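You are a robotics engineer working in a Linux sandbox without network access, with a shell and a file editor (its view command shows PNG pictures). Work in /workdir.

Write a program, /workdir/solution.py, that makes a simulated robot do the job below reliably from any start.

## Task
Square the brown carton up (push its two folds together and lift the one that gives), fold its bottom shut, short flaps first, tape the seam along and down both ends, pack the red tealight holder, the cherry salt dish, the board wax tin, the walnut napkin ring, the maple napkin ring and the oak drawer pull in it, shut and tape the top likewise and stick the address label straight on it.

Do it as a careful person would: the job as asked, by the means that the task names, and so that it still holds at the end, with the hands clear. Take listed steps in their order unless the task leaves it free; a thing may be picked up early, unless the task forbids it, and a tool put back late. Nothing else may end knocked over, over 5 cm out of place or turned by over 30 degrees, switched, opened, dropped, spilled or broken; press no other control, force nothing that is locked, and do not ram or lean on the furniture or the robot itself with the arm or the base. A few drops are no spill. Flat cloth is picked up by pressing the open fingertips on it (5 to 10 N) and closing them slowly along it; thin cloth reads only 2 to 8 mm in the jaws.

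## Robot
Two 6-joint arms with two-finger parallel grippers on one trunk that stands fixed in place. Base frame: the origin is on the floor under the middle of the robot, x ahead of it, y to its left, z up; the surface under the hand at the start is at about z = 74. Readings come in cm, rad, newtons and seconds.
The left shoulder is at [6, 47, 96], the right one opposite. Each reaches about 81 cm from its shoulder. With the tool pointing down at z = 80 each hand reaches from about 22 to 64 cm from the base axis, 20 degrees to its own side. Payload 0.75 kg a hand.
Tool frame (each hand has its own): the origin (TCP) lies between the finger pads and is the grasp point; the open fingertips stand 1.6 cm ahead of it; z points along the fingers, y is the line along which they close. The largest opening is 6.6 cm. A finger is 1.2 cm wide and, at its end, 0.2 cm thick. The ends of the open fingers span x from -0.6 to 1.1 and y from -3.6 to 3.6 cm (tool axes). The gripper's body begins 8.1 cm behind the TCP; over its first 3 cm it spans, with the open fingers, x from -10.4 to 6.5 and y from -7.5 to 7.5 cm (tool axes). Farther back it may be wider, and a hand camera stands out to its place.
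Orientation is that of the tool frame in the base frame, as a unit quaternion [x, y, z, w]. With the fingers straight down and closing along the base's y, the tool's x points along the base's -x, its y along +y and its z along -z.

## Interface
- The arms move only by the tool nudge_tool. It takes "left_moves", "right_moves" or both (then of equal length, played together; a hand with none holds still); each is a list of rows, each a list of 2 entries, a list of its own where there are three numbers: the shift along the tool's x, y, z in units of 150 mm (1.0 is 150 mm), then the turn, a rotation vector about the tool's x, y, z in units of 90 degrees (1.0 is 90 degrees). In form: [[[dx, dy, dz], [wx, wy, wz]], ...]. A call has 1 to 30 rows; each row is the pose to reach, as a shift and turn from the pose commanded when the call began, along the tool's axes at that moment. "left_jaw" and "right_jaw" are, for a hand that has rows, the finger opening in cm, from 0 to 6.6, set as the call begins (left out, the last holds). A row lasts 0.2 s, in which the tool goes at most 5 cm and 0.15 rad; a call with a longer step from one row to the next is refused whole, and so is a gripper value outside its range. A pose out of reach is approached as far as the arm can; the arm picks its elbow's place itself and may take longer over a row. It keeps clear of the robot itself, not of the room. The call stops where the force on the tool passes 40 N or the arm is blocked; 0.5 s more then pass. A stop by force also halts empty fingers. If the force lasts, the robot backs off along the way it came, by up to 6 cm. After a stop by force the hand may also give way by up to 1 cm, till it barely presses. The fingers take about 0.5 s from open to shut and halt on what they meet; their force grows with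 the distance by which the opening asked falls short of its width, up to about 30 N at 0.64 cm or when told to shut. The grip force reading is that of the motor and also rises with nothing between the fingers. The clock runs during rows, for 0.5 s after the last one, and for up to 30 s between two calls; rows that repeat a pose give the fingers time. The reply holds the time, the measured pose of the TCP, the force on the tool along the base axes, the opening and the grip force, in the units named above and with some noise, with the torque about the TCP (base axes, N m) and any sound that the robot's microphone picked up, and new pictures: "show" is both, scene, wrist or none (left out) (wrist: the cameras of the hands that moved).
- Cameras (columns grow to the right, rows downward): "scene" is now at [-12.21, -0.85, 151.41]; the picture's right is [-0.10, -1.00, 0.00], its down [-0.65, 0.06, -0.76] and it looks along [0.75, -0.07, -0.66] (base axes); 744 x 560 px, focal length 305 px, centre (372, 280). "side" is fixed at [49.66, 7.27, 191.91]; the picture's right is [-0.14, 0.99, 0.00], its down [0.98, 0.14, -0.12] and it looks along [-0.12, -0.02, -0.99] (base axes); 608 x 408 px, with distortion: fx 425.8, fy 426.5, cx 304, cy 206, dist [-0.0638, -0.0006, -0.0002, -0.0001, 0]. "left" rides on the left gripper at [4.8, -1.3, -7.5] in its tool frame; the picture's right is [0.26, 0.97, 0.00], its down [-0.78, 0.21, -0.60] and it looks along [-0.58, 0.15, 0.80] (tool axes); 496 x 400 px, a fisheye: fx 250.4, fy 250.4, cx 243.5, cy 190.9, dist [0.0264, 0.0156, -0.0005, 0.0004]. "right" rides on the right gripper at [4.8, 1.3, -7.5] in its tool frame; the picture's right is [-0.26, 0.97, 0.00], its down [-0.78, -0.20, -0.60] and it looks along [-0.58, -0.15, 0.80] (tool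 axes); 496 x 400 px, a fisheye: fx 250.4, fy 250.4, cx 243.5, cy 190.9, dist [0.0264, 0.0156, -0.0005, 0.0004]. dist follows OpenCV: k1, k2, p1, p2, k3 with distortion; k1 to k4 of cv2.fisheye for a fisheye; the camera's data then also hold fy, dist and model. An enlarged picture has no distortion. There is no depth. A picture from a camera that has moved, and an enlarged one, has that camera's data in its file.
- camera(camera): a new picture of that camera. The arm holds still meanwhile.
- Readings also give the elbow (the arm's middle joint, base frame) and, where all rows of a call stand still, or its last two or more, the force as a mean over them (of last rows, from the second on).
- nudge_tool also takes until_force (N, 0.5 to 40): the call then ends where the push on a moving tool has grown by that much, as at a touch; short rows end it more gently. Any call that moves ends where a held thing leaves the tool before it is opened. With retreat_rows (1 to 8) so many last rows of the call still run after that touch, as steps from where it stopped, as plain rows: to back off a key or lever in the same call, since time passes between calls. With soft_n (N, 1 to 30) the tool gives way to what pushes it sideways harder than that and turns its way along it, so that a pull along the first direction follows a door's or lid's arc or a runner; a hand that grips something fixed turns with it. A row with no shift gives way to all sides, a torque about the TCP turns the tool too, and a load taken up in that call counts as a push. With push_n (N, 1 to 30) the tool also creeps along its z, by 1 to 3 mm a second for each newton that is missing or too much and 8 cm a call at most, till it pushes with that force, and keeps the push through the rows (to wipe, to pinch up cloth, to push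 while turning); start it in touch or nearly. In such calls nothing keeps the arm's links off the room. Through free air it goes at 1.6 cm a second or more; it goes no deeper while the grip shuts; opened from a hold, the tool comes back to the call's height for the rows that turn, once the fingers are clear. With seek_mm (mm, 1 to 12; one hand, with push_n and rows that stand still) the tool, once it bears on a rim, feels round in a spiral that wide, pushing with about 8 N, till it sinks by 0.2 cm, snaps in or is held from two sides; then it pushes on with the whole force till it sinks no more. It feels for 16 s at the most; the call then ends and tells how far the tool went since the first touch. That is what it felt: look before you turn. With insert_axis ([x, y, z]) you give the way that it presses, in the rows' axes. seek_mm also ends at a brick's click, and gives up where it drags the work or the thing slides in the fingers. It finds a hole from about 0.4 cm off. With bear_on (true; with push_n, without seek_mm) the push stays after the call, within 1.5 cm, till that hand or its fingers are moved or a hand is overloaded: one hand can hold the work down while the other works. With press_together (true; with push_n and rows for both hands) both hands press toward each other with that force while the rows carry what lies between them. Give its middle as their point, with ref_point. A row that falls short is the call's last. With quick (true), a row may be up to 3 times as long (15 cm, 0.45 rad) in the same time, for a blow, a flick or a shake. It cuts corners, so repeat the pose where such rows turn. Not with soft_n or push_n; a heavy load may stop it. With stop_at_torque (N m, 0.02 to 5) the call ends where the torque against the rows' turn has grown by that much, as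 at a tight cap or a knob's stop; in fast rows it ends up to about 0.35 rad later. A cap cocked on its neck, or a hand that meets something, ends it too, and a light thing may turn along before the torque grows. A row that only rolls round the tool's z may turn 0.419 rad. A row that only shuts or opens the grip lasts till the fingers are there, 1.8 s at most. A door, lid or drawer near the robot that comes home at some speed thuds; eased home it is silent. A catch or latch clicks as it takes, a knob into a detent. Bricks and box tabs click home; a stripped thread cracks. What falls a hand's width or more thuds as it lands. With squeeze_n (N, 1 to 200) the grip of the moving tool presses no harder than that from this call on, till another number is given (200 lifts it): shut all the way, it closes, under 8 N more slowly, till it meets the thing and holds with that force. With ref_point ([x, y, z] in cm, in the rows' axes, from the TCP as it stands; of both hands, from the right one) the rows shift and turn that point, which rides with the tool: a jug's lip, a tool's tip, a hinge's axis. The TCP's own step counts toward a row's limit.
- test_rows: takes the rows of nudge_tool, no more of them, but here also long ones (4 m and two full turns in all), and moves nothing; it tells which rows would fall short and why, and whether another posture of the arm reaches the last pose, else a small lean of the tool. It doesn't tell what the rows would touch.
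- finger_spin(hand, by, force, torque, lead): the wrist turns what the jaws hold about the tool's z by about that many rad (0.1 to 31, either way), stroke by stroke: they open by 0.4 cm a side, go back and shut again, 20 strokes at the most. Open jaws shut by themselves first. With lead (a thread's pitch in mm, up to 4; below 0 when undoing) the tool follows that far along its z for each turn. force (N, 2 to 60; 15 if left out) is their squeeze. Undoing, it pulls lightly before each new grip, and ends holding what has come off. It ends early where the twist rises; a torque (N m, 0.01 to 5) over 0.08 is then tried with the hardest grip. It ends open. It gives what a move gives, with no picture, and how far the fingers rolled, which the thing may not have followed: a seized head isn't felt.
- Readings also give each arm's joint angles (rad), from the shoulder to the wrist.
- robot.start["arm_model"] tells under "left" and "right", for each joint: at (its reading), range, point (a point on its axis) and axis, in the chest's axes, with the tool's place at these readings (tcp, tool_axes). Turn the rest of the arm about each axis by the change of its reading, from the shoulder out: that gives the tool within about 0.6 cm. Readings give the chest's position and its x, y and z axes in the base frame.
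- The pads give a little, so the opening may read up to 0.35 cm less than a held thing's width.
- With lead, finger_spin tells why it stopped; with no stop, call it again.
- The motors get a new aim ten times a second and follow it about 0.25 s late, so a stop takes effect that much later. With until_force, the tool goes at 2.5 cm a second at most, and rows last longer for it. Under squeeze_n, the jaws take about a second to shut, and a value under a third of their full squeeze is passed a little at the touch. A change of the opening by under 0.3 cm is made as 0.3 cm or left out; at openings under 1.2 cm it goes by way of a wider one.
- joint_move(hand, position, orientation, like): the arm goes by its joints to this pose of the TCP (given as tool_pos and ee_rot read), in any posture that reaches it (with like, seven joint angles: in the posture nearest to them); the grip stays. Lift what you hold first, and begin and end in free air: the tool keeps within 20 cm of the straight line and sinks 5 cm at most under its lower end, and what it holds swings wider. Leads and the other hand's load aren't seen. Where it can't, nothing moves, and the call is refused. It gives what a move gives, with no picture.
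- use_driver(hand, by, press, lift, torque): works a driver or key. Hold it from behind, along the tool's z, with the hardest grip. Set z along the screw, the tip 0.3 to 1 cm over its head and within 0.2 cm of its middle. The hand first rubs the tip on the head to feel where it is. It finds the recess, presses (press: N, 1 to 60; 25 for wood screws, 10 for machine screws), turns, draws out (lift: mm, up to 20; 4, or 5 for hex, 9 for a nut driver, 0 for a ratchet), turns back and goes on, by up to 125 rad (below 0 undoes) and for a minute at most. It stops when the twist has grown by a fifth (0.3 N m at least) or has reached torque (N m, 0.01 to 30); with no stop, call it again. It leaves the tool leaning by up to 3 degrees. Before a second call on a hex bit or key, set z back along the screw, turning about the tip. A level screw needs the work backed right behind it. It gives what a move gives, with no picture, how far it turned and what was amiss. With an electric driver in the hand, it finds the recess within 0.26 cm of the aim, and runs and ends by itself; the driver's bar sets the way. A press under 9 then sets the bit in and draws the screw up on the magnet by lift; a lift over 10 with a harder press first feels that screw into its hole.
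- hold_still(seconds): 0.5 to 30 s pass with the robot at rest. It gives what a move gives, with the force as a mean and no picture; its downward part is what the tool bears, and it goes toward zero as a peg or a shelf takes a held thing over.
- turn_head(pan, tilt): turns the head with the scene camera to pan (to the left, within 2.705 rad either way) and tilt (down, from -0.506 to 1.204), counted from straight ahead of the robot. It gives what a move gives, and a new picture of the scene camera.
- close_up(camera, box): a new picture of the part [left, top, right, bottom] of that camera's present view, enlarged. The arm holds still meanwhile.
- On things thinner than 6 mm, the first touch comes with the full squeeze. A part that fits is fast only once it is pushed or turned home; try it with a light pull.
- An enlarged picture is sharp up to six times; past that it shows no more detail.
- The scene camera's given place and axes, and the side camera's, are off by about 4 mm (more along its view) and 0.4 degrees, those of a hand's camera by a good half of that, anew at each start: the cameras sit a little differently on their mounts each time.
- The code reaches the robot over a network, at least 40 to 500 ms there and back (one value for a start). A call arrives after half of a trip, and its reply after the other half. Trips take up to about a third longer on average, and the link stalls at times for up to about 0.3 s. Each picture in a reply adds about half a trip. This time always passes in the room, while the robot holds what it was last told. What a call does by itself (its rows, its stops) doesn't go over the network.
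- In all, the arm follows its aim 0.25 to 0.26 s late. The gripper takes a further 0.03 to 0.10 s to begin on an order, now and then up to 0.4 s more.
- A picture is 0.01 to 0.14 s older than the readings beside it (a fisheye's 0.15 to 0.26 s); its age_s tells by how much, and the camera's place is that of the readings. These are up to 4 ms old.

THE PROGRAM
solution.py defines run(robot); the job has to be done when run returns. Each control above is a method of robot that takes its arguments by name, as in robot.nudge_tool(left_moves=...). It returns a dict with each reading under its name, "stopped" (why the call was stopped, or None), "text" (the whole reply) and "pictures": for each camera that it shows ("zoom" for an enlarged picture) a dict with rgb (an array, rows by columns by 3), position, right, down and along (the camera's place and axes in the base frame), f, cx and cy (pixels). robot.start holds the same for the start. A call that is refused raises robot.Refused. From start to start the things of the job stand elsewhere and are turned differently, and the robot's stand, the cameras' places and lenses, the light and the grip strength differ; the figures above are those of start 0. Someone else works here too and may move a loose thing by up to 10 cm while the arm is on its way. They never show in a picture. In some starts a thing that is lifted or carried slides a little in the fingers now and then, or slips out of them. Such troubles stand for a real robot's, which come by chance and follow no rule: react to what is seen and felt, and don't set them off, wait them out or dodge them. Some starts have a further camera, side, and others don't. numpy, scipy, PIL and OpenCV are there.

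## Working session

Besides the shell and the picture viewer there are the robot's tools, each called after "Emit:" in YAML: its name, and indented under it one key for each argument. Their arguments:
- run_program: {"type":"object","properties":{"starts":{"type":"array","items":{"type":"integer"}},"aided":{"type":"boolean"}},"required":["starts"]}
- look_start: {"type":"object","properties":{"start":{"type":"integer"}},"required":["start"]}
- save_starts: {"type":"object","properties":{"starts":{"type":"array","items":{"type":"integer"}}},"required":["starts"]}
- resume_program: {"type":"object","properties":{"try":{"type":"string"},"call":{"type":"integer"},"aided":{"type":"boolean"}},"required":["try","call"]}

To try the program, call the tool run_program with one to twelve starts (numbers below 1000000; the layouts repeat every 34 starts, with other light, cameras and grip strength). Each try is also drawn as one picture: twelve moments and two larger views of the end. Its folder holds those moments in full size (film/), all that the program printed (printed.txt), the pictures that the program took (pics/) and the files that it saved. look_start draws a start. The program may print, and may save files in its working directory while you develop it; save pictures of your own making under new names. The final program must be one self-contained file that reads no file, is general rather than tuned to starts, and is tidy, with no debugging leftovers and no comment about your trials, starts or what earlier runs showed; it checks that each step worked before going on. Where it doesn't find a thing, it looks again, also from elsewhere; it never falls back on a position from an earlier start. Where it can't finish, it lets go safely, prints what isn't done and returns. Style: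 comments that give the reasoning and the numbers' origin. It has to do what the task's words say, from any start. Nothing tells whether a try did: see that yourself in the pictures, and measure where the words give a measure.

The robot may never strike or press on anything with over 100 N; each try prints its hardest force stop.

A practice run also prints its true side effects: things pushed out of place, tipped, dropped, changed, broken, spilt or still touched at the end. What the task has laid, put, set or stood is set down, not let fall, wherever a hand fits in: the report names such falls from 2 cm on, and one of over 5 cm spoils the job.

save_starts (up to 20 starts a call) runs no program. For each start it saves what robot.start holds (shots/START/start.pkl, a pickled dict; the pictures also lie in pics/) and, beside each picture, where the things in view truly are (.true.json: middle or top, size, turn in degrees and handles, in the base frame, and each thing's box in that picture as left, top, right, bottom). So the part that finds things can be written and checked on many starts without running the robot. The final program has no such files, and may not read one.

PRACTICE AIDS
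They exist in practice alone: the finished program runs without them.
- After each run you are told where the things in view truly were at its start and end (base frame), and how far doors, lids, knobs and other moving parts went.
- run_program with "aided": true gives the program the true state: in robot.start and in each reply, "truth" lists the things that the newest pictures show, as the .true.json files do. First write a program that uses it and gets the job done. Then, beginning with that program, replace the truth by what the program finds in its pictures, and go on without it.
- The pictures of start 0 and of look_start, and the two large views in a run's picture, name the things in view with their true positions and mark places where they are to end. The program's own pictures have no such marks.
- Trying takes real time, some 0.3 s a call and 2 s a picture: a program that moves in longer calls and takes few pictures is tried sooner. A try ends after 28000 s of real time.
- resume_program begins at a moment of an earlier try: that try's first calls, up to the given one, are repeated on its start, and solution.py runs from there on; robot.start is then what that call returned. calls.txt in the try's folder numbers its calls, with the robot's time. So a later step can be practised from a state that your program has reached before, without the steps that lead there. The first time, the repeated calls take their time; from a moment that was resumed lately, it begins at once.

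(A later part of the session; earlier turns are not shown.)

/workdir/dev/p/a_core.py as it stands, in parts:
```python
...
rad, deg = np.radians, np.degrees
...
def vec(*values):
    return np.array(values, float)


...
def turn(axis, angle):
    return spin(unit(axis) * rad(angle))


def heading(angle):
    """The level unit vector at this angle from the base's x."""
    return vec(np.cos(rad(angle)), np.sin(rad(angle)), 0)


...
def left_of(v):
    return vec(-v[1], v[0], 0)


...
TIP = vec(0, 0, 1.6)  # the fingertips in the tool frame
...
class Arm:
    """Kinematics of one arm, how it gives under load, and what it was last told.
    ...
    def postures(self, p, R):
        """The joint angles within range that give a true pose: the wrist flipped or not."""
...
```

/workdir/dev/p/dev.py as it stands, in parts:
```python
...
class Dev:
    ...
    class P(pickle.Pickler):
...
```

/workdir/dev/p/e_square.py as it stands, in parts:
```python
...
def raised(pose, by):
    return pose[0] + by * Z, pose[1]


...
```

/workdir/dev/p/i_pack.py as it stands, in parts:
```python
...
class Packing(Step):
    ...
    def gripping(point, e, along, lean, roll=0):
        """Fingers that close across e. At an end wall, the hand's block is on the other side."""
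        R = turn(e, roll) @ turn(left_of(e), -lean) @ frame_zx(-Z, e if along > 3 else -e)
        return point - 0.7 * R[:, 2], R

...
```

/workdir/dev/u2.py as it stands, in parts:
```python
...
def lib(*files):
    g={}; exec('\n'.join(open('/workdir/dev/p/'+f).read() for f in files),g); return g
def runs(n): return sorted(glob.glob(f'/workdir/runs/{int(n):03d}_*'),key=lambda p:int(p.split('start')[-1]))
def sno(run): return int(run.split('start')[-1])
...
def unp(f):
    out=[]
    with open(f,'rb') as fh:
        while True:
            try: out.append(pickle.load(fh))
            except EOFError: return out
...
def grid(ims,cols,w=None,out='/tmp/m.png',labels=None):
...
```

```bash
cd /workdir/dev; cat > /tmp/pm.py <<'E'
import sys; sys.path.insert(0,'/workdir/dev')
from u2 import *
g=lib('a_core.py','b_sight.py','c_things.py','d_bench.py','e_square.py','f_turn.py','g_fold.py','h_tape.py','i_pack.py'); globals().update(g)
arm=Arm('left',1); arm.q=np.zeros(6)
def need(pose):
    p,R=pose[:2]; pivot=p+R@TIP
    wrist,sh=p-R[:,2]*20-pivot, arm.shoulder-pivot
    for a in np.arange(0,21,0.5):
        L=turn(np.cross(wrist,sh),a); P=(pivot+L@(p-pivot),L@R)
        qs=[q for q in arm.postures(*P) if q[4]>0]
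        if qs and np.linalg.norm(P[0]-P[1][:,2]*20-arm.shoulder)<=60 and qs[0][1]<arm.HIGH[1]-rad(1): return a
    return 99
for yaw in (-30,-25):
  print('yaw',yaw)
  for y in (3,2,1,0,-1,-2):
    row=[]
    for x in (34,35,36,37,38):
        e=heading(yaw); n=left_of(e); o=[]
        for along,across,lean in Packing.SLOTS:
            pose=Packing.gripping(vec(x,y,74+3.3)+along*e+across*n,e,along,lean,18*np.sign(across))
            o.append(max(need(raised(pose,b)) for b in (0,2,5,9)))
        row.append(' '.join(f'{v:2.0f}' for v in o))
    print(f'{y:3d}',' | '.join(row))
E
python3 /tmp/pm.py; ls runs 2>/dev/null; ls ../runs/083_start21; cat ../runs/083_start21/printed.txt | head; cat mock4.py
```

```text
yaw -30
  3  0  0  0  0  0  0 |  0  0  0  0  0  0 |  0  0  0  0  0  0 |  0  0  0  0  0  0 |  0  0  0  0  0  0
  2  0  0  0  0  0  0 |  0  0  0  0  0  0 |  0  0  0  0  0  0 |  0  0  0  0  0  0 |  0  0  0  0  0  0
  1  0  0  0  0  0  0 |  0  0  0  0  0  0 |  0  0  0  0  0  0 |  0  0  0  0  0  0 |  0  0  0  0  0  0
  0  0  0  0  0  0  0 |  0  0  0  0  0  0 |  0  0  0  0  0  0 |  0  0  0  0  0  0 |  0  0  0  0  0  0
 -1  0  0  0  0  0  0 |  0  0  0  0  0  0 |  0  0  0  0  0  0 |  0  0  0  0  0  0 |  0  0  0  0  0  0
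 -2  0  0  0  0  0  0 |  0  0  0  0  0  0 |  0  0  0  0  0  0 |  0  0  1  0  0  0 |  0  0  2  0  0  0
yaw -25
  3  0  0  0  0  0  0 |  0  0  0  0  0  0 |  0  0  0  0  0  0 |  0  0  0  0  0  0 |  0  0  0  0  0  0
  2  0  0  0  0  0  0 |  0  0  0  0  0  0 |  0  0  0  0  0  0 |  0  0  0  0  0  0 |  0  0  0  0  0  0
  1  0  0  0  0  0  0 |  0  0  0  0  0  0 |  0  0  0  0  0  0 |  0  0  0  0  0  0 |  0  0  0  0  0  0
  0  0  0  0  0  0  0 |  0  0  0  0  0  0 |  0  0  0  0  0  0 |  0  0  0  0  0  0 |  0  0  0  0  0  0
 -1  0  0  0  0  0  0 |  0  0  0  0  0  0 |  0  0  0  0  0  0 |  0  0  0  0  0  0 |  0  0  0  0  0  0
 -2  0  0  0  0  0  0 |  0  0  0  0  0  0 |  0  0  0  0  0  0 |  0  0  2  0  0  0 |  0  0  3  0  0  0
calls.txt
ck_home.pkl
ck_label.pkl
ck_over.pkl
ck_pack.pkl
ck_seen.pkl
ck_spread.pkl
ck_square.pkl
ck_stand.pkl
ck_tape1.pkl
ck_tape2.pkl
film
film.png
log.txt
moves.pkl
pics
pics.pkl
places.txt
printed.txt
solution.py
views.pkl
"""kinematic dry run of the whole job: python3 mock4.py [layouts] ; W=x,y,yaw env forces the work place"""
from u2 import *
import traceback,re; from lay2 import allthings
FILES=sorted(f for f in os.listdir('/workdir/dev/p') if f[1]=='_' and f.endswith('.py'))
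g=lib(*FILES); globals().update(g)
for k in set(re.findall(r'\b(log\w*)\(',''.join(open('/workdir/dev/p/'+f).read() for f in FILES)))-{'log1p'}: g[k]=lambda *a,**k:''
class Dev: shots=[]; seen={'red tape gun':{'centre':0}}
g['Dev']=Dev
SKIP=('hands','reach','rise','fly','run','roll','go','move','plan','shift','jaws','<listcomp>','<genexpr>','press','release','arc','posture','swing')
def where(st): return [f.name for f in st if f.filename=='<string>' and f.name not in SKIP][-1:]
class MB(Body):
    def __init__(s):
        s.left,s.right=s.arms=Arm('left',1),Arm('right',-1); s.heard=[]; s.held=5; s.rec=[]; s.tag=''; s.w={'left':6.6,'right':6.6}; s.calls=0
        for a in s.arms: a.q=a.posture(*park(a),like=np.zeros(6),bend=1); a.aim=park(a)+(NONE,); a.sent=a.chain(a.q)[:2]
    def call(s,c,**k): s.calls+=1; return dict(stopped=None,text='')
    def joints(s,a): return a.q,NONE
    def angles(s,a): return a.q
    def opening(s,a): return max(s.w[a.name],{"tape1":2.17*(a.name=='right'),"tape2":2.17*(a.name=='right'),"home":2.17,"pack":s.held,"stand":.3}.get(s.tag,0))
    def move(s,*a,**k):
        for h in s.w: s.w[h]=k.get(h+'_jaw',s.w[h])
        return Body.move(s,*a,**k)
    def plan(s,ways,*a):
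        rows=Body.plan(s,ways,*a); tag=s.tag+'.'+''.join(where(traceback.extract_stack()))
        for r in rows: s.rec.append((tag,{a:(r[a][1:3] if a in r else (a.aim,a.q))+(s.w[a.name],a.torques(r[a][2])[0][1]*(r[a][3][1]<0) if a in r and a.load else 0) for a in s.arms},list(r),s.bench.carton,s.gone[:]))
        return rows
def fake(n):
    T=allthings(n); B=Bench(MB()); B.body.bench=B; B.body.gone=[]; B.front=28 if n in (1,5,8,9) or n>11 else 23.5; B.back=72
    pl=lambda k,off=vec(0,0,0),d=0:np.r_[(vec(*T[k]['centre'])+about_z(rad(T[k]['yaw']))@off)[:2],T[k]['yaw']+d]
    for w in B.goods: w.place=pl(w.name) if w.name in T else vec(99,99,0)
    B.board.place=pl('order board') if 'order board' in T else np.r_[np.mean([w.place[:2] for w in B.goods if w.place[0]<99],axis=0),T['red tealight holder']['yaw']+90]
    B.label.place=pl('address label',d=90); B.gun.place=pl('red tape gun',vec(3.5,.9,0)) if 'red tape gun' in T else vec(B.label.place[0]-6,B.label.place[1]+20,0)
    if os.path.exists(f'/workdir/dev/fronts/{n}'):
        d=eval(open(f'/workdir/dev/fronts/{n}').read()); B.front,B.back=d['front'],d['back']
        for t in [B.gun,B.board,B.label]+B.goods: t.place=vec(*d[t.name])
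    B.carton=Carton(list(pl('brown carton',8*X))+FLAT); B.spot=B.spot_ware=B.hand_view=lambda *a,**k:None; B.see_carton=lambda *a,**k:Edges(None)
    return B
Squaring.feel_table=lambda s:(s.reach(s.fold_poses(s.carton,(.6,1.8),10),left_jaw=0,right_jaw=0),s.hands([s.fold_poses(s.carton,(.6,1.8),.3)]),1)
Squaring.squeeze=lambda s,h:(s.hands([s.fold_poses(s.carton,(0,0),.3)]),1)
_pick=Packing.pick
def pick(s,ware,*a): s.body.held=np.ptp(ware.solid[:,0]); s.body.gone.append(ware); return _pick(s,ware,*a)
Packing.pick=pick
class Edges:
    view=None
    def __init__(s,v): pass
g['Edges']=Edges; Thing.traced=lambda s,*a:(s.place,1); Taping.measure_gun=lambda s:None; Taping.redness=lambda s,v,p:np.ones(3); Folding.short_flaps_down=lambda s:True; Labelling.inspect=lambda s:0
def panel_gap(c,P):
    q=c.panels(); a,b=q[:,1]-q[:,0],q[:,3]-q[:,0]; d=P[:,None]-q[:,0]
    s=np.clip((d*a).sum(-1)/(a*a).sum(-1),0,1); t=np.clip((d*b).sum(-1)/(b*b).sum(-1),0,1)
    return np.linalg.norm(d-s[...,None]*a-t[...,None]*b,axis=-1).min()-0.17
def report(B,lim=dict(room=0.7,hands=1.4,lim=3,q5=8,deck=1.0,table=1.0,wall=2,tau=-0.5,box=1.5)):
    out={}
    for tag,row,moved,c,gone in B.body.rec:
        P={}
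        for a,((p,R,F),q,w,tau) in row.items():
            el,wr=a.chain(q)[2:4]; P[a]=np.r_[p+hand_points(w)@R.T,[el+(wr-el)*t-3*Z for t in np.linspace(0,1,8)]]
            o=out.setdefault(tag,{k:99 for k in lim})
            if a in moved:
                skip=gone+([B.gun] if tag[:4] in('tape','home') and a.name=='right' and 'flaps' not in tag else [])+([B.label] if tag=='label.take' else [])
                new=dict(room=min([t.distance(P[a]).min() for t in [B.gun,B.label]+B.goods if t not in skip]+[(B.back+.5*(P[a][:,2]-74)-P[a][:,0]+99*(P[a][:,1]>25)+99*(P[a][:,1]<-30)).min()]),
                    deck=np.maximum(P[a][:,0]-18,P[a][:,2]-83).min(),table=P[a][16:,2].min()-74,lim=deg(np.minimum(q-a.LOW,a.HIGH-q)).min(),q5=deg(abs(q[4])),wall=P[a][:,1].min()-B.label.place[1]+16,tau=11-tau,
                    box=panel_gap(c,P[a]) if ('retire' in tag or 'sw_' in tag or (tag[:4]=='pack' and (p[2]>90 or 'pick' in tag))) and tag[:5] not in('squar','stand') else 99)
                for k in new: o[k]=min(o[k],new[k])
        a,b=P.values(); o['hands']=min(o['hands'],np.linalg.norm(a[:,None]-b,axis=2).min())
    return '; '.join(t[:14]+' '+' '.join(f'{k}={v:.1f}' for k,v in o.items() if v<lim[k]) for t,o in out.items() if any(v<lim[k] for k,v in o.items()))
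def dry(n,W=None,only=None):
    B=fake(n); e=''; Ws=[]
    wp=Turning.free_place
    def place(s,*u,**k): Ws.append(list(W) if W else wp(s,*u,**k)); return Ws[-1]
    Turning.free_place=place; G=[]; g['log']=lambda *a:G.append(a[2].tolist()) if a[0] in('  gun','  label at') else 0
    for tag,f in steps(B):
        B.body.tag=tag
        try: f()
        except Trouble as t:
            e+=f' !{tag}.{"".join(where(traceback.extract_tb(t.__traceback__)))}: {t}'
            for a in B.body.arms: a.q=a.posture(*park(a),like=np.zeros(6),bend=1); a.aim=park(a)+(NONE,); a.sent=a.chain(a.q)[:2]; a.load=[]
            if tag in('square','stand','over'): break
    Turning.free_place=wp
    return f'{n} {np.array(Ws).ravel().round().astype(int).tolist()} gun{G[:1]} lab{G[-1][1:]} {report(B)}{e}'.replace('. ',' ')
if __name__=='__main__':
    from multiprocessing import Pool
    with Pool(2) as p:
        for r in p.imap(dry,[int(a) for a in sys.argv[1:]] or range(34)): print(r)
```

```bash
cd /workdir/dev/p; cat b_sight.py c_things.py
```

```text
# ---------------------------------------------------------------------------------------------
# Pictures
# ---------------------------------------------------------------------------------------------

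class View:
    """A picture without distortion, and the camera that took it."""

    def __init__(self, picture, mount=np.zeros(6)):
        self.rgb = np.asarray(picture['rgb'], np.float32)
        self.size = vec(*self.rgb.shape[1::-1])
        self.f, self.centre = picture['f'], vec(picture['cx'], picture['cy'])
        self.given = vec(*picture['position']), np.array(
            [picture['right'], picture['down'], picture['along']], float)
        self.tinted = None
        self.remount(mount)

    def remount(self, mount):
        """Corrects the camera by a shift and a rotation vector in its own axes."""
        position, axes = self.given
        self.position, self.axes = position + mount[:3] @ axes, spin(mount[3:]).T @ axes

    def carried(self, read, true):
        """Moves the camera along with a hand, from that hand's read pose to its true one."""
        R = true[1] @ read[1].T
        self.position, self.axes = true[0] + R @ (self.position - read[0]), self.axes @ R.T
        return self

    def project(self, points):
        local = (np.asarray(points, float) - self.position) @ self.axes.T
        return self.centre + self.f * local[..., :2] / local[..., 2:]

    def rays(self, pixels):
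        flat = (np.asarray(pixels, float) - self.centre) / self.f
        return flat @ self.axes[:2] + self.axes[2]

    def onto(self, pixels, z):
        """Where these pixels lie if they show something at that height."""
        rays = self.rays(pixels)
        return self.position + rays * (z - self.position[2]) / rays[..., 2:]

    def scale(self, point):
        """Pixels to the cm at a point."""
        return self.f / ((point - self.position) @ self.axes[2])

    def tints(self):
        """Each pixel's tint (see Thing). Most of a picture of the work top is wood or card."""
        if self.tinted is None:
            tone = np.log(blurred(self.rgb, 1.0) + 10)
            tone = np.dstack([tone[..., 0] - tone[..., 1], tone[..., 2] - tone[..., 1], tone[..., 1]])
            wooden = (tone[..., 0] > 0.03) & (tone[..., 0] < 0.3) & (tone[..., 1] < -0.12)
            self.tinted = tone - np.median(tone[wooden] if wooden.any() else tone[0], axis=0)
        return self.tinted

    def shows(self, pixels, margin=2):
        return np.all((pixels >= margin) & (pixels <= self.size - 1 - margin), axis=-1)


def sample(image, pixels):
    """The image's values at any array of (column, row)."""
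    pixels = np.asarray(pixels, np.float32)
    flat = pixels.reshape(-1, 2)
    padded = np.resize(flat, (len(flat) // 512 + 1, 512, 2))  # remap wants a modest 2-D map
    values = cv2.remap(image, padded, None, cv2.INTER_LINEAR, borderMode=cv2.BORDER_REPLICATE)
    return values.reshape(-1, *image.shape[2:])[:len(flat)].reshape(
        pixels.shape[:-1] + image.shape[2:])


def blurred(image, sigma):
    return cv2.GaussianBlur(image, (0, 0), sigma)


def peaks(strength, steps):
    """For each row: the step of its highest value, refined by a parabola, and that value."""
    rows = np.arange(len(strength))
    best = np.argmax(strength[:, 1:-1], axis=1) + 1
    a, b, c = (strength[rows, best + i] for i in (-1, 0, 1))
    share = np.clip((a - c) / np.minimum(2 * (a - 2 * b + c), -1e-9), -0.5, 0.5)
    return steps[best] + share * (steps[1] - steps[0]), np.where((b >= a) & (b >= c), b, 0)


# ---------------------------------------------------------------------------------------------
# Calibration: the open fingertips, seen by the scene camera, tie the arms and the camera together
# ---------------------------------------------------------------------------------------------

# The last 3 cm of the open finger on the tool's +y side, as measured in enlarged pictures: four
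# corners at the tip, then four farther back. The other finger is its mirror image.
FINGER = np.array([[x, y, z] for z, xs, ys in ((1.6, (-0.16, 0.84), (3.3, 3.44)),
                                               (-1.4, (-1.26, 1.45), (3.61, 4.78)))
                   for x in xs for y in ys])


def finger_outline(view, pose, corners):
    """Points on a finger's outline as weights of its corners, and the outward normals there."""
    pixels = view.project(pose[0] + corners @ pose[1].T)
    hull = cv2.convexHull(pixels.astype(np.float32), returnPoints=False).ravel()
    weights, normals = [], []
    for a, b in zip(hull, np.roll(hull, -1)):
        along = pixels[b] - pixels[a]
        length = np.linalg.norm(along)
        if min(a, b) < 4 and length > 1:  # between two rear corners the finger goes on
            count = int(length / 6) + 1
            for share in (np.arange(count) + 0.5) / count:
                weights.append(np.eye(8)[a] * (1 - share) + np.eye(8)[b] * share)
                normals.append(vec(along[1], -along[0]) / length)
    return np.array(weights), np.array(normals)


class FingerShot:
    """One picture of an open hand, with the joint angles at which it was taken."""

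    def __init__(self, view, arm, q, fine):
        self.view, self.arm, self.q, self.fine = view, arm, q, fine
        # The fingers are nearly black. In the logarithm their edges look alike in any light.
        self.bright = blurred(view.rgb.max(axis=2), 0.8)
        self.tone = np.log(self.bright + 15)
        self.marks = None  # outline points in the tool frame, their normals, where they were seen

    def pose(self):
        p, R = self.arm.true_pose(self.q)
        return p + self.fine, R

    def outlines(self):
        p, R = self.pose()
        for corners in (FINGER, FINGER * vec(1, -1, 1)):
            weights, normals = finger_outline(self.view, (p, R), corners)
            points = weights @ corners
            yield points, normals, self.view.project(p + points @ R.T)

    def search(self, reach):
        """Slides each finger's outline over the picture, up to reach cm, to its best fit."""
        tone = blurred(self.tone, 2.5)
        slope = np.dstack(np.gradient(tone)[::-1])
        span = np.arange(-1, 1, 2 / 70) * reach * self.view.scale(self.pose()[0])
        shifts = np.stack(np.meshgrid(span, span), -1).reshape(-1, 1, 2)
        marks = []
        for points, normals, pixels in self.outlines():
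            rise = np.einsum('sij,ij->si', sample(slope, pixels + shifts), normals)
            fit = np.clip(rise / 0.07, -1, 1).mean(axis=1)
            if fit.max() > 0.55:
                marks.append((points, normals, pixels + shifts[np.argmax(fit)]))
        self.marks = [np.concatenate(column) for column in zip(*marks)]

    def snap(self, reach):
        """Looks for the step from dark to light within reach pixels of each outline point."""
        points, normals, pixels = (np.concatenate(column) for column in zip(*self.outlines()))
        steps = np.arange(-reach - 1, reach + 1.1, 0.5)
        across = pixels[:, None] + steps[:, None] * normals[:, None]
        offset, _ = peaks(np.gradient(sample(self.bright, across), axis=1), steps)
        seen = pixels + offset[:, None] * normals
        inside, outside = (sample(self.tone, seen + k * normals) for k in (-2.5, 2.5))
        good = (outside - inside > 0.35) & (np.abs(offset) < reach) & self.view.shows(seen, 4)
        self.marks = [points[good], normals[good], seen[good]]

    def forget_picture(self):
        self.view.rgb = self.bright = self.tone = None

    def misses(self):
        """How far each mark lies off the outline, in pixels."""
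        if not self.marks:
            return np.zeros(0)
        points, normals, seen = self.marks
        p, R = self.pose()
        return np.sum((self.view.project(p + points @ R.T) - seen) * normals, axis=1)


# ---------------------------------------------------------------------------------------------
# Finding things by their edges
# ---------------------------------------------------------------------------------------------

class Edges:
    """How well strokes in space agree with the edges in a picture.

    A stroke is a pair of points close together on an edge of a thing. Each pixel holds its edge's
    direction as (cos, sin) of twice the angle, so the lighter side doesn't matter. Its length
    levels off toward 1 above the contrast of wood grain, so one strong edge outweighs nothing.
    """

    GRAIN = 0.002  # squared step of the log colour from pixel to pixel that counts half

    def __init__(self, view):
        self.view = view
        down, right = np.gradient(blurred(np.log(view.rgb + 10), 1.0), axis=(0, 1))
        field = np.dstack([(right ** 2 - down ** 2).sum(axis=2), 2 * (right * down).sum(axis=2)])
        field /= np.linalg.norm(field, axis=2, keepdims=True) + self.GRAIN
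        field[[0, -1]] = field[:, [0, -1]] = 0
        self.fields = {0: field}

    def agreement(self, strokes, blur=0):
        """From -1 to 1 for each stroke; blur, in pixels, lets near misses count."""
        if blur not in self.fields:
            self.fields[blur] = blurred(self.fields[0], blur)
        ends = self.view.project(strokes)
        u, v = np.moveaxis(ends[..., 1, :] - ends[..., 0, :], -1, 0)
        found = sample(self.fields[blur], ends.mean(axis=-2))
        return (found[..., 0] * (v * v - u * u) - found[..., 1] * 2 * u * v) / (u * u + v * v + 1e-9)

    def sweep(self, strokes, shifts, blur):
        """The mean agreement of the strokes at each of many level shifts."""
        middles, ends = strokes.mean(axis=1), self.view.project(strokes)
        u, v = (ends[:, 1] - ends[:, 0]).T
        wanted = np.column_stack([v * v - u * u, -2 * u * v]) / (u * u + v * v + 1e-9)[:, None]
        self.agreement(strokes, blur)
        found = sample(self.fields[blur], self.view.project(middles + shifts[:, None]))
        return np.einsum('sij,ij->s', found, wanted) / len(strokes)


def level_grid(reach_x, reach_y, step):
    xs, ys = (np.arange(-int(r / step), int(r / step) + 1) * step for r in (reach_x, reach_y))
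    return np.array([(x, y, 0) for x in xs for y in ys])


def climb(merit, start, steps, rounds=4):
    """Pattern search: tries each value a step up and down, and halves the steps when none helps."""
    best, steps = np.array(start, float), np.array(steps, float)
    top = merit(best)
    for _ in range(rounds):
        for _ in range(12):
            before = top
            for change in np.diag(steps)[steps > 0]:
                for trial in (best + change, best - change):
                    value = merit(trial)
                    if value > top:
                        best, top = trial, value
                        break
            if top == before:
                break
        steps /= 2
    return best, top


def line(a, b, spacing=1.5):
    """Strokes along a straight edge."""
    a, b = np.asarray(a, float), np.asarray(b, float)
    count = max(1, round(np.linalg.norm(b - a) / spacing))
    shares = (np.arange(count)[:, None] + vec(0.4, 0.6)) / count
    return a + shares[..., None] * (b - a)


def circle(centre, radius, first=0, last=360, count=20):
    """Strokes along a level circle, or the part of it between two headings."""
    angles = rad(first + (last - first) * (np.arange(count)[:, None] + vec(0.4, 0.6)) / count)
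    return centre + radius * np.stack([np.cos(angles), np.sin(angles), 0 * angles], -1)


def placed(points, x, y, yaw):
    """Points of a thing's own frame, with that frame set on the table."""
    return points @ about_z(rad(yaw)).T + vec(x, y, TABLE)


# ---------------------------------------------------------------------------------------------
# The carton
# ---------------------------------------------------------------------------------------------

# The carton's make: inner length and width, the walls' height, the flaps' reach, the card's
# thickness. The short flaps' creases lie one card lower, so that they fold in under the long ones.
LENGTH, WIDTH, HEIGHT, FLAP, CARD = 22.0, 16.0, 10.1, 8.1, 0.35
LONG, SHORT = [0, 2], [1, 3]  # walls and their flaps, counted round the tube


class Carton:
    """The carton's place and shape.

    Its state is x, y, yaw, the angle between a long and a short wall, and how far each flap is
    folded in: four at the tube's upper or far end, then four at its lower or near end. It either
    lies on a long wall, or stands with its tube's middle at a height over the table.
    """

    def __init__(self, state, height=None):
        self.state, self.height = np.array(state, float), height
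        self.fit = 0.0
        x, y, self.yaw, self.corner = self.state[:4]
        self.flaps = self.state[4:8]
        self.e = heading(self.yaw)  # along the long walls
        self.n = left_of(self.e)
        if height is None:
            self.centre = vec(x, y, TABLE + CARD + WIDTH / 2 * np.sin(rad(self.corner)))
            self.axes = np.array([self.e, Z, self.n])
        else:
            self.centre = vec(x, y, TABLE + height)
            self.axes = np.array([self.e, self.n, Z])
        self.top = self.centre + (HEIGHT + CARD) / 2 * Z  # of a standing carton's shut flaps

    def changed(self, entries, values):
        state = self.state.copy()
        state[entries] = values
        return Carton(state, self.height)

    def variants(self):
        """What the carton may look like after a step that broke off."""
        if self.height is None:
            return [self.changed(3, corner) for corner in (2, 25, 50, 70, 90)]
        return [self.changed([4, 5, 6, 7], flaps * 2)
                for flaps in ([-45, 0], [0, 0], [-30, 88], [0, 88], [52, 88], [90, 90])]

    def creases(self):
        """The tube's four inner corners, halfway along it."""
        long, short = LENGTH / 2 * X, WIDTH / 2 * heading(self.corner)
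        corners = np.array([-long - short, long - short, long + short, short - long])
        return self.centre + corners @ self.axes

    def panels(self):
        """Corners of the four walls and the eight flaps, in the middle of the card."""
        first = self.creases()
        along = np.roll(first, -1, axis=0) - first
        way = along / np.linalg.norm(along, axis=1, keepdims=True)
        tube = self.axes[2]
        out = np.cross(way, tube) * np.linalg.det(self.axes)
        first = first + out * CARD / 2
        half = HEIGHT / 2 - CARD * vec(0, 1, 0, 1)[:, None]
        quads = [np.stack([first - half * tube, first + along - half * tube,
                           first + along + half * tube, first + half * tube], 1)]
        for end, angles in ((1, self.state[4:8]), (-1, self.state[8:])):
            angles = rad(angles)[:, None]
            reach = FLAP * (end * tube * np.cos(angles) - out * np.sin(angles))
            a = first + end * half * tube + 0.3 * way  # flaps are cut 0.3 narrower on each side
            b = a + along - 0.6 * way
            quads.append(np.stack([a, b, b + reach, a + reach], 1))
        return np.concatenate(quads)

    def distance(self, points):
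        """From each of the points to the nearest card."""
        quads = self.panels()
        offsets = points[..., None, :] - quads[:, 0]
        for side in (quads[:, 1] - quads[:, 0], quads[:, 3] - quads[:, 0]):
            share = np.sum(offsets * side, axis=-1) / np.sum(side * side, axis=-1)
            offsets = offsets - np.clip(share, 0, 1)[..., None] * side
        return np.linalg.norm(offsets, axis=-1).min(axis=-1) - CARD / 2

    def tracing(self, camera):
        """The edges that a camera sees: each stroke's weights of the corners, and its panel."""
        quads = self.panels()
        weights = []
        for index, quad in enumerate(quads):
            if index < 4:
                sides = [1] if index % 2 or self.corner > 15 else []
            else:
                sides = [1, 2, 3] + [0] * int(abs(self.state[index]) > 15)
            for side in sides:
                a, b = 4 * index + side, 4 * index + (side + 1) % 4
                length = np.linalg.norm(quad[side] - quad[(side + 1) % 4])
                weights.append(line(np.eye(48)[a], np.eye(48)[b], 1.5 * np.sqrt(2) / length))
        weights = np.concatenate(weights)
        points = weights.mean(axis=1) @ quads.reshape(-1, 3)
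        rays = camera - points
        rays /= np.linalg.norm(rays, axis=1, keepdims=True)
        seen = points[:, 0] + rays[:, 0] * (DECK_TOP - points[:, 2]) / rays[:, 2] > DECK_FRONT
        for quad in quads:
            basis = np.linalg.inv([quad[1] - quad[0], quad[3] - quad[0],
                                   unit(np.cross(quad[1] - quad[0], quad[3] - quad[0]))])
            local, slope = (points - quad[0]) @ basis, rays @ basis
            distance = -local[:, 2] / (slope[:, 2] + 1e-12)
            hit = local[:, :2] + slope[:, :2] * distance[:, None]
            seen &= ~((distance > 0.25) & np.all((hit > 0) & (hit < 1), axis=1))
        weights = weights[seen]
        return weights, np.argmax(weights[:, 0], axis=1) // 4

    def strokes(self, weights):
        return weights @ self.panels().reshape(-1, 3)

    def flap_fit(self, edges, flap, angle):
        """How well an upper flap would fit the picture at an angle; a few strokes prove little."""
        carton = self.changed(4 + flap, angle)
        weights, panels = carton.tracing(edges.view.position)
        strokes = carton.strokes(weights[panels == 4 + flap])
        return edges.agreement(strokes, 1).sum() / (len(strokes) + 6) if len(strokes) else 0.0

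    def refined(self, edges, entries, steps):
        """The same carton with some entries of its state fitted to a picture."""
        carton = self
        for blur, share in ((3, 1), (1, 0.3)):
            weights = carton.tracing(edges.view.position)[0]

            def merit(values):
                return edges.agreement(self.changed(entries, values).strokes(weights), blur).mean()

            values, _ = climb(merit, carton.state[entries], np.multiply(steps, share), 3)
            carton = self.changed(entries, values)
        carton.fit = edges.agreement(carton.strokes(weights)).mean()
        return carton

    def located(self, edges, reach, turns):
        """The same carton, looked for within reach (x, y) of its place and at these turns."""
        shifts = level_grid(*reach, 1.0)
        blur = round(0.45 * edges.view.scale(self.centre))
        leads = []
        for by in turns:
            turned = self.changed(2, self.yaw + by)
            strokes = turned.strokes(turned.tracing(edges.view.position)[0])
            scores = edges.sweep(strokes[::2], shifts, blur)
            x, y = self.state[:2] + shifts[np.argmax(scores), :2]
            leads.append((scores.max(), x, y, turned.yaw))
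        found = [self.changed([0, 1, 2], lead[1:]).refined(edges, [0, 1, 2], [0.5, 0.5, 1.5])
                 for lead in sorted(leads)[-4:]]
        return max(found, key=lambda carton: carton.fit)


FLAT = [2] + [0] * 8  # the shape of the carton as it comes


# ---------------------------------------------------------------------------------------------
# The other things
# ---------------------------------------------------------------------------------------------

def block(low, high):
    return np.array(list(itertools.product(*zip(low, high))), float)


def lathed(*profile):
    """Points on a turned shape given as (radius, height) pairs."""
    return np.concatenate([circle(z * Z, r, count=24).mean(axis=1) for r, z in profile])


def rectangle(x0, x1, y0, y1, z):
    corners = [(x0, y0, z), (x1, y0, z), (x1, y1, z), (x0, y1, z)]
    return np.concatenate([line(a, b, 1.0) for a, b in zip(corners, corners[1:] + corners[:1])])


def silhouette(view, points):
    """Strokes round the outline of a convex thing."""
    hull = cv2.convexHull(view.project(points).astype(np.float32), returnPoints=False).ravel()
    return np.concatenate([line(points[a], points[b], 0.8) for a, b in zip(hull, np.roll(hull, -1))])


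class Thing:
    """A rigid thing on the table, known by its outline, some marks on it and its tint.

    All points are in the thing's own frame, with z from its foot. A tint is the log of the
    colour less that of the table's wood, as (red - green, blue - green, green).
    """

    def __init__(self, name, solid, marks, spots, tint, bulk, period=0, foot=0.0):
        self.name, self.solid, self.marks = name, solid, marks
        self.spots, self.tint = np.array(spots, float), vec(*tint)
        self.bulk = bulk      # rounded boxes that contain it: x from, to, y from, to, rounding, top
        self.period = period  # the turn after which it looks the same; 0 if it is round
        self.foot = foot      # height of what it stands on, over the table
        self.place = None     # x, y, yaw where it was last seen

    def at(self, points, place=None):
        place = self.place if place is None else place
        return placed(np.asarray(points, float), *place) + self.foot * Z

    def own(self, points, place):
        return (points - self.at(NONE, place)) @ about_z(rad(place[2]))

    def points(self, place=None):
        marks = self.marks.reshape(-1, 3)
        return self.at(marks if self.solid is None else np.concatenate([self.solid, marks]), place)

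    def distance(self, points):
        """From each of the points to the thing."""
        own = self.own(points, self.place)
        gaps = []
        for x0, x1, y0, y1, rounding, top in self.bulk:
            aside = np.linalg.norm(own[..., :2] - np.clip(own[..., :2], (x0, y0), (x1, y1)), axis=-1)
            aside, above = aside - rounding, own[..., 2] - top
            gaps.append(np.where((aside > 0) & (above > 0), np.hypot(aside, above),
                                 np.maximum(aside, above)))
        return np.min(gaps, axis=0)

    def strokes(self, view, place):
        marks = self.at(self.marks, place)
        if self.solid is None:
            return marks
        return np.concatenate([silhouette(view, self.at(self.solid, place)), marks])

    def likeness(self, view, points):
        """How well the tint fits, from 0 to 1. Light and shade count less than hue."""
        off = (sample(view.tints(), view.project(points)) - self.tint) / vec(0.11, 0.11, 0.45)
        return np.exp(-0.5 * np.sum(off ** 2, axis=-1)).mean(axis=-1)

    def find(self, edges, near, reach):
        """Its best place within reach (x, y) of a point, and its merit there, from 0 to 1."""
        view, shifts = edges.view, level_grid(*reach, 0.7)
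        blur = round(0.3 * view.scale(vec(*near[:2], TABLE)))
        leads = []
        for yaw in np.arange(0, self.period, 5) if self.period else [0]:
            place = (*near[:2], yaw)
            likeness = self.likeness(view, self.at(self.spots, place) + shifts[:, None])
            likely = np.argsort(likeness)[-300:]
            scores = edges.sweep(self.strokes(view, place), shifts[likely], blur) * likeness[likely]
            leads += [(scores[i], *(near[:2] + shifts[likely[i], :2]), yaw)
                      for i in np.argsort(scores)[-3:]]
        found = [self.traced(edges, lead[1:]) for lead in sorted(leads)[-3:]]
        return max(((place, fit * np.sqrt(self.likeness(view, self.at(self.spots, place))))
                    for place, fit in found), key=lambda pair: pair[1])

    def traced(self, edges, place, stages=((3, 0.4), (1, 0.1))):
        """The nearby place that suits the edges best, by stages of (blur, step), and its fit."""
        for blur, step in stages:
            own = self.own(self.strokes(edges.view, place), place)
            place, _ = climb(lambda at: edges.agreement(self.at(own, at), blur).mean(), place,
                             [step, step, 5 * step * bool(self.period)], 3)
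        return place, edges.agreement(self.at(own, place)).mean()


BOARD = 1.2  # the goods wait on a board this thick


def ring_of_spots(radius, z):
    return circle(z * Z, radius, count=10).mean(axis=1)


def good(name, profile, mark, spot, tint):
    """A round ware, from its profile and the radii of a circle and of its tint on its top."""
    radius, top = max(r for r, _ in profile), profile[-1][1]
    marks = circle(top * Z, mark) if mark else np.zeros((0, 2, 3))
    return Thing(name, lathed(*profile), marks, ring_of_spots(spot, top), tint,
                 [(0, 0, 0, 0, radius, top)], foot=BOARD)


# Sizes and tints are those of the wares, the gun and the label as the scene camera shows them.
def make_goods():
    """In the task's order."""
    barrel = [(2.1, 0), (2.44, 1), (2.44, 2), (2.1, 3)]
    return [
        Thing('red tealight holder', block((-2.6, -2.6, 0), (2.6, 2.6, 3.4)), circle(3.4 * Z, 2),
              ring_of_spots(2.3, 3.4), (0.4, 0.19, -0.58), [(-2.6, 2.6, -2.6, 2.6, 0, 3.4)], 90, BOARD),
        good('cherry salt dish', [(2.1, 0), (2.77, 0.75), (2.77, 3)], 2.33, 2.55, (0.19, -0.02, -0.16)),
        good('board wax tin', [(2.6, 0), (2.7, 2.3)], 2.3, 1.8, (-0.4, 0.1, -0.3)),
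        good('walnut napkin ring', barrel, 1.68, 1.85, (-0.01, 0.17, -0.48)),
        good('maple napkin ring', barrel, 1.68, 1.85, (-0.11, 0.15, 0.24)),
        good('oak drawer pull', [(2.08, 2.9), (1.3, 3.5)], None, 1.0, (0, 0, -0.09))]


def make_board():
    spots = [(x, y, BOARD) for x in (-8.2, 0, 8.2) for y in (-12.2, -4.4, 4.4, 12.2)]
    return Thing('board of goods', None, rectangle(-9, 9, -13, 13, BOARD), spots,
                 (-0.28, 0.2, -0.35), [(-9, 9, -13, 13, 0, BOARD)], 180)


def make_gun():
    """The tape gun on its side: origin under the roll's hub, x from the handle to the roller."""
    marks = np.concatenate([circle(5.3 * Z, 3.75), circle(5.3 * Z, 5.4),
                            circle(vec(10.6, -6, 5.4), 1.22, count=10)])
    spots = list(ring_of_spots(2.5, 5.3)) + [(x, -2.6, 4.5) for x in range(-17, -7, 2)]
    bulk = [(0, 0, 0, 0, 5.4, 5.8), (5, 10, -6, -2, 2, 5.8), (-18, -5, -2.6, -2.6, 1.2, 4.7),
            (-7, -4, -2, 2, 0, 0.5)]
    return Thing('tape gun', block((-18.85, -3.6, 1.7), (-6.2, -1.6, 4.5)), marks, spots,
                 (0.79, 0.2, -0.8), bulk, 360)


def make_label():
    """The label in its feeder: origin under the label's middle, its free end toward -x."""
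    marks = np.concatenate([rectangle(-5, 5, -3.5, 3.5, 7.5), rectangle(-2.6, 9.15, -5.9, 5.9, 7.3)[12:36]])
    spots = [(x, y, 7.5) for x in (-4.5, -1, 1.5, 4.5) for y in (-3.1, 3.1)]
    return Thing('address label', None, marks, spots, (-0.17, 0.26, 0.56),
                 [(-5, 9.3, -6, 6, 0, 7.6)], 360)
```

```bash
cd /workdir; dev/LL 083 '\(-12.6, -1.8, 48, -5.5|\(-12.6, -5.5|\(-14.6|\(-16, 7|  tape ' 175 | sed 's/, 48, /,/; s/rigid [^ ]* //; s/ C .*//' 
```

```text
#### runs/083_start3
  [176] (-12.6, -1.8,-5.5, 0): roller -12.8,-0.1,-1.8 p47 lean 2 lag -0.6,0.1,-0.3 w 2.32 rip f90 b90
  [179] (-12.6, -5.5,-5.5, 0): roller -12.6,-0.6,-5.1 p47 lean -1 lag -0.4,0.0,0.1 w 2.39 rip,rip f90 b90
  [182] (-14.6, -4, 55, 0, 0): roller -15.9,-0.2,-4.7 p59 lean 2 lag -0.2,-0.1,-0.1 w 2.25 snap f90 b90
  [183] (-16, 7, 75, 0, 0): roller -16.5,0.4,6.7 p77 lean 3 lag -0.1,-0.2,-0.0 w 2.19  f90 b90
  tape [13 12 13] [6 5 5 4 4 3 3 2 2 2 2 2] [9 7 8]
#### runs/083_start4
  [153] (-12.6, -1.8,-5.5, 0): roller -12.7,-0.5,-2.0 p49 lean 5 lag -0.0,0.1,-0.0 w 2.45  f90 b90
  [156] (-12.6, -5.5,-5.5, 0): roller -12.6,-1.3,-5.3 p48 lean 2 lag 0.0,0.0,0.3 w 2.53 snap,rip,snap f90 b90
  [159] (-14.6, -4, 55, 0, 0): roller -18.4,-1.4,-5.6 p66 lean 3 lag -0.1,0.1,-0.1 w 2.5  f90 b90
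  [160] (-16, 7, 75, 0, 0): roller -17.7,-0.4,6.6 p80 lean 6 lag 0.0,0.0,0.0 w 2.3  f90 b90
  tape [12 12 12] [8 7 7 6 6 5 5 4 4 4 4 5] [ 9  8 -8]
  [356] (-12.6, -1.8,-5.5, 0): roller -12.9,-0.9,-2.0 p49 lean 4 lag -0.1,0.1,-0.0 w 2.44  f90 b90
  [359] (-12.6, -5.5,-5.5, 0): roller -12.7,-1.7,-5.4 p48 lean 2 lag -0.1,0.1,0.2 w 2.5 rip,snap f90 b90
  [362] (-14.6, -4, 55, 0, 0): roller -18.2,-2.3,-5.8 p66 lean 2 lag -0.2,-0.1,-0.3 w 2.49  f90 b90
  [363] (-16, 7, 75, 0, 0): roller -17.8,-0.3,6.6 p80 lean 6 lag 0.0,0.1,-0.0 w 2.31  f90 b90
  tape [11 11 10] [8 7 6 6 5 5 5 5 4 4 4 4] [6 6 7]
#### runs/083_start12
  [166] (-12.6, -1.8,-5.5, 0): roller -12.7,-0.0,-1.7 p48 lean 9 lag -0.3,0.0,-0.0 w 2.41  f90 b90
  [169] (-12.6, -5.5,-5.5, 0): roller -12.9,-1.3,-5.5 p49 lean 4 lag -0.0,0.1,0.2 w 2.49 rip,snap f90 b90
  [172] (-14.6, -4, 55, 0, 0): roller -17.6,-2.1,-5.5 p63 lean 4 lag -0.2,0.0,-0.2 w 2.41  f90 b90
  [173] (-16, 7, 75, 0, 0): roller -17.4,-0.6,6.4 p79 lean 7 lag 0.3,0.0,-0.3 w 2.26  f90 b90
  tape [12 12 13] [7 6 5 6 5 5 4 4 4 4 4 4] [ 8  8 -7]
  [361] (-12.6, -1.8,-5.5, 0): roller -12.6,0.9,-2.4 p49 lean 13 lag -0.4,-0.1,-0.0 w 2.41  f90 b90
  [364] (-12.6, -5.5,-5.5, 0): roller -12.7,0.5,-5.7 p47 lean 11 lag -0.8,0.3,0.3 w 2.44  f90 b90
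  [367] (-14.6, -4, 55, 0, 0): roller -17.0,-0.4,-6.0 p63 lean 9 lag -0.1,0.1,-0.3 w 2.38  f90 b90
  [368] (-16, 7, 75, 0, 0): roller -17.9,-0.0,5.6 p80 lean 10 lag -0.0,0.1,-0.4 w 2.29  f90 b90
  tape [12 10 10] [-2 -2 -2 -3 -3 -3  5  5  5  4  4  4] [-9 -9  8]
  [433] (-12.6, -1.8,-5.5, 0): roller -12.7,-0.2,-2.3 p48 lean 7 lag -0.4,0.1,-0.2 w 2.41  f90 b90
  [436] (-12.6, -5.5,-5.5, 0): roller -12.7,-1.1,-5.6 p48 lean 4 lag -0.4,0.2,0.1 w 2.49 rip,snap f90 b90
  [439] (-14.6, -4, 55, 0, 0): roller -17.4,-1.2,-5.5 p63 lean 5 lag -0.2,0.1,-0.1 w 2.41  f90 b90
  [440] (-16, 7, 75, 0, 0): roller -16.8,0.2,6.2 p77 lean 8 lag -0.0,0.1,-0.2 w 2.2  f90 b90
  tape [12 11 11] [7 7 6 6 5 5 5 5 5 4 4 5] [9 8 7]
#### runs/083_start15
  [166] (-12.6, -1.8,-5.5, 0): roller -12.5,-1.2,-2.3 p49 lean 2 lag 0.1,-0.1,-0.1 w 2.5  f90 b90
  [169] (-12.6, -5.5,-5.5, 0): roller -12.8,-1.9,-5.6 p50 lean -1 lag 0.0,0.0,0.4 w 2.55 snap,rip,snap f90 b90
  [172] (-14.6, -4, 55, 0, 0): roller -18.5,-2.7,-5.8 p67 lean -1 lag -0.1,-0.1,-0.1 w 2.55  f90 b90
  [173] (-16, 7, 75, 0, 0): roller -17.8,-0.6,6.3 p80 lean 5 lag -0.2,-0.2,-0.0 w 2.31  f90 b90
  tape [13 12 12] [7 6 6 6 5 5 5 4 4 4 4 4] [ 9  9 -8]
#### runs/083_start17
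  [170] (-12.6, -1.8,-5.5, 0): roller -12.8,0.6,-1.6 p48 lean 7 lag -0.6,0.1,-0.1 w 2.35 rip f90 b90
  [173] (-12.6, -5.5,-5.5, 0): roller -12.8,-0.5,-5.1 p48 lean 3 lag -0.3,0.1,0.3 w 2.46 rip,snap f90 b90
  [176] (-14.6, -4, 55, 0, 0): roller -17.2,-0.6,-5.2 p63 lean 5 lag -0.1,-0.1,-0.2 w 2.38  f90 b90
  [177] (-16, 7, 75, 0, 0): roller -16.8,0.4,6.6 p78 lean 7 lag -0.0,-0.1,-0.2 w 2.21  f90 b90
  tape [13 13 13] [7 6 6 5 5 4 4 4 4 3 3 4] [11 11 -7]
  [364] (-12.6, -1.8,-5.5, 0): roller -12.7,-0.4,-1.6 p47 lean 0 lag -0.5,0.0,-0.1 w 2.35 rip f90 b90
  [367] (-12.6, -5.5,-5.5, 0): roller -12.8,-0.4,-5.0 p47 lean -0 lag -0.5,0.1,0.1 w 2.38 rip,snap,rip f90 b90
  [370] (-14.6, -4, 55, 0, 0): roller -17.1,-0.4,-5.0 p62 lean 1 lag -0.1,0.0,-0.1 w 2.35 snap f90 b90
  [371] (-16, 7, 75, 0, 0): roller -17.3,0.5,6.8 p79 lean 3 lag -0.1,0.1,-0.0 w 2.24  f90 b90
  tape [12 11 11] [7 7 6 6 5 5 5 4 4 4 4 5] [6 5 6]
#### runs/083_start21
  [172] (-12.6, -1.8,-5.5, 0): roller -12.8,0.3,-1.9 p48 lean 7 lag -0.4,0.1,-0.1 w 2.38 rip f90 b90
  [175] (-12.6, -5.5,-5.5, 0): roller -12.5,-0.7,-5.0 p47 lean 3 lag -0.3,0.2,0.4 w 2.46 snap f90 b90
  [178] (-14.6, -4, 55, 0, 0): roller -17.2,-0.5,-5.3 p63 lean 5 lag -0.1,-0.0,-0.2 w 2.38  f90 b90
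  [179] (-16, 7, 75, 0, 0): roller -17.1,0.4,6.5 p78 lean 7 lag -0.1,-0.1,-0.2 w 2.22  f90 b90
  tape [13 12 12] [7 6 6 5 5 5 4 4 4 3 3 3] [ 8  8 -7]
  [390] (-12.6, -1.8,-5.5, 0): roller -12.9,-0.6,-1.9 p49 lean -0 lag -0.3,0.1,-0.0 w 2.38 rip f90 b90
  [393] (-12.6, -5.5,-5.5, 0): roller -12.7,-1.0,-5.3 p48 lean -2 lag -0.3,0.1,0.1 w 2.42 rip,snap f90 b90
  [396] (-14.6, -4, 55, 0, 0): roller -17.1,-0.8,-5.3 p62 lean 0 lag -0.1,-0.0,-0.3 w 2.34  f90 b90
  [397] (-16, 7, 75, 0, 0): roller -16.9,0.9,6.7 p78 lean 4 lag 0.1,0.1,-0.1 w 2.22  f90 b90
  tape [12 11 12] [7 7 6 6 6 6 5 5 5 4 4 4] [5 5 6]
#### runs/083_start24
  [166] (-12.6, -1.8,-5.5, 0): roller -12.7,0.7,-1.8 p47 lean 4 lag -0.8,0.1,-0.1 w 2.32 rip f90 b90
  [169] (-12.6, -5.5,-5.5, 0): roller -12.6,-0.0,-5.2 p47 lean 1 lag -0.6,0.0,0.3 w 2.4 snap,rip,snap f90 b90
  [172] (-14.6, -4, 55, 0, 0): roller -17.4,-0.4,-5.5 p63 lean 0 lag -0.1,0.0,-0.1 w 2.38  f90 b90
  [173] (-16, 7, 75, 0, 0): roller -17.0,1.1,6.4 p78 lean 4 lag 0.2,0.1,-0.1 w 2.24  f90 b90
  tape [13 11 13] [5 5 4 3 3 3 3 2 2 2 2 4] [ 8  8 -7]
  [363] (-12.6, -1.8,-5.5, 0): roller -12.8,-0.2,-1.6 p47 lean 2 lag -0.6,0.1,-0.1 w 2.33 rip f90 b90
  [366] (-12.6, -5.5,-5.5, 0): roller -12.7,-0.4,-5.0 p46 lean 1 lag -0.6,0.1,0.0 w 2.39 rip,rip f90 b90
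  [369] (-14.6, -4, 55, 0, 0): roller -17.4,-0.7,-5.2 p63 lean 1 lag -0.1,0.0,-0.2 w 2.38 snap f90 b90
  [370] (-16, 7, 75, 0, 0): roller -17.3,0.5,6.8 p79 lean 4 lag 0.1,0.1,-0.0 w 2.24  f90 b90
  tape [12 10 11] [5 4 3 3 3 2 2 2 2 2 2 3] [8 7 8]
#### runs/083_start26
  [166] (-12.6, -1.8,-5.5, 0): roller -12.7,-0.1,-1.9 p48 lean 1 lag -0.4,0.2,-0.2 w 2.38  f90 b90
  [169] (-12.6, -5.5,-5.5, 0): roller -12.7,-1.0,-5.3 p49 lean -2 lag -0.2,0.1,0.2 w 2.47 snap,rip,snap f90 b90
  [172] (-14.6, -4, 55, 0, 0): roller -17.9,-0.9,-5.4 p65 lean -1 lag -0.1,0.0,-0.0 w 2.45  f90 b90
  [173] (-16, 7, 75, 0, 0): roller -17.2,0.6,6.4 p80 lean 4 lag 0.1,-0.2,-0.2 w 2.27  f90 b90
  tape [13 13 13] [-3 -6 -6 -5 -5 -4 -3 -3 -1  0  2  3] [-7 10 -7]
  [239] (-12.6, -1.8,-5.5, 0): roller -12.8,-0.0,-1.9 p49 lean 1 lag -0.2,0.2,-0.1 w 2.39  f90 b90
  [242] (-12.6, -5.5,-5.5, 0): roller -12.7,-1.0,-5.1 p48 lean -1 lag -0.2,0.0,0.3 w 2.48 rip,snap f90 b90
  [245] (-14.6, -4, 55, 0, 0): roller -17.9,-0.7,-5.3 p65 lean 0 lag -0.1,0.1,-0.1 w 2.46  f90 b90
  [246] (-16, 7, 75, 0, 0): roller -17.5,0.4,6.5 p79 lean 4 lag -0.2,-0.0,-0.1 w 2.27  f90 b90
  tape [13 13 13] [-3 -6 -6 -5 -5 -4 -3 -3 -2  0  2  3] [11 10 -8]
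  [319] (-12.6, -1.8,-5.5, 0): roller -12.7,-0.3,-1.8 p49 lean 1 lag -0.3,0.0,-0.0 w 2.41  f90 b90
  [322] (-12.6, -5.5,-5.5, 0): roller -12.6,-0.8,-5.0 p48 lean -1 lag -0.1,0.1,0.4 w 2.48 rip,snap f90 b90
  [325] (-14.6, -4, 55, 0, 0): roller -18.0,-1.0,-5.5 p65 lean 1 lag -0.2,-0.0,-0.2 w 2.46  f90 b90
  [326] (-16, 7, 75, 0, 0): roller -17.8,0.4,6.7 p80 lean 4 lag -0.3,0.0,-0.1 w 2.28  f90 b90
  tape [13 12 12] [-2 -6 -5 -5 -5 -4 -3 -3 -1  0  2  3] [10 10 -7]
```

```bash
cd /workdir/dev; cat > /tmp/v.py <<'E'
import sys; sys.path.insert(0,'/workdir/dev')
from u2 import *
vs=[v for r in runs(83) for v in [dict(x,run=sno(r)) for x in unp(r+'/views.pkl')] ]
print(sorted(set((v['tag']) for v in vs)))
sel=[v for v in vs if v['tag'].startswith('scene (-12.6, -1.8, 48, -5.5') ]
print([(v['run'],v['step']) for v in sel])
sel=[v for v in sel if v['run'] in (3,17)][:1]+[v for v in sel if v['run'] in (17,)][:1]
s2=[v for v in vs if v['tag'].startswith('scene (-12.6, -5.5') and v['run'] in (3,17) and v['step']=='tape1']
grid([v['rgb'] for v in sel+s2],2,700,labels=[f"{v['run']} {v['tag']}" for v in sel+s2])
E
python3 /tmp/v.py
```

```text
['far leg', 'label above', 'label near', 'label stuck', 'scene (-12.6, -1.8, 48, -5.5, 0)', 'scene (-12.6, -1.8, 48, 0, 0)', 'scene (-12.6, -5.5, 48, -5.5, 0)', 'scene (-4, 1.35, 77, 0, 8)', 'scene (12.6, -0.8, 105, 5.5, 0)', 'side (-12.6, -1.8, 48, -5.5, 0)', 'side (-12.6, -1.8, 48, 0, 0)', 'side (-12.6, -5.5, 48, -5.5, 0)', 'side (-4, 1.35, 77, 0, 8)', 'side (12.6, -0.8, 105, 5.5, 0)', 'taped']
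[(3, 'tape1'), (4, 'tape1'), (4, 'tape2'), (12, 'tape1'), (12, 'tape2'), (12, 'tape2'), (15, 'tape1'), (17, 'tape1'), (17, 'tape2'), (21, 'tape1'), (21, 'tape2'), (24, 'tape1'), (24, 'tape2'), (26, 'tape1'), (26, 'tape1'), (26, 'tape1')]
```

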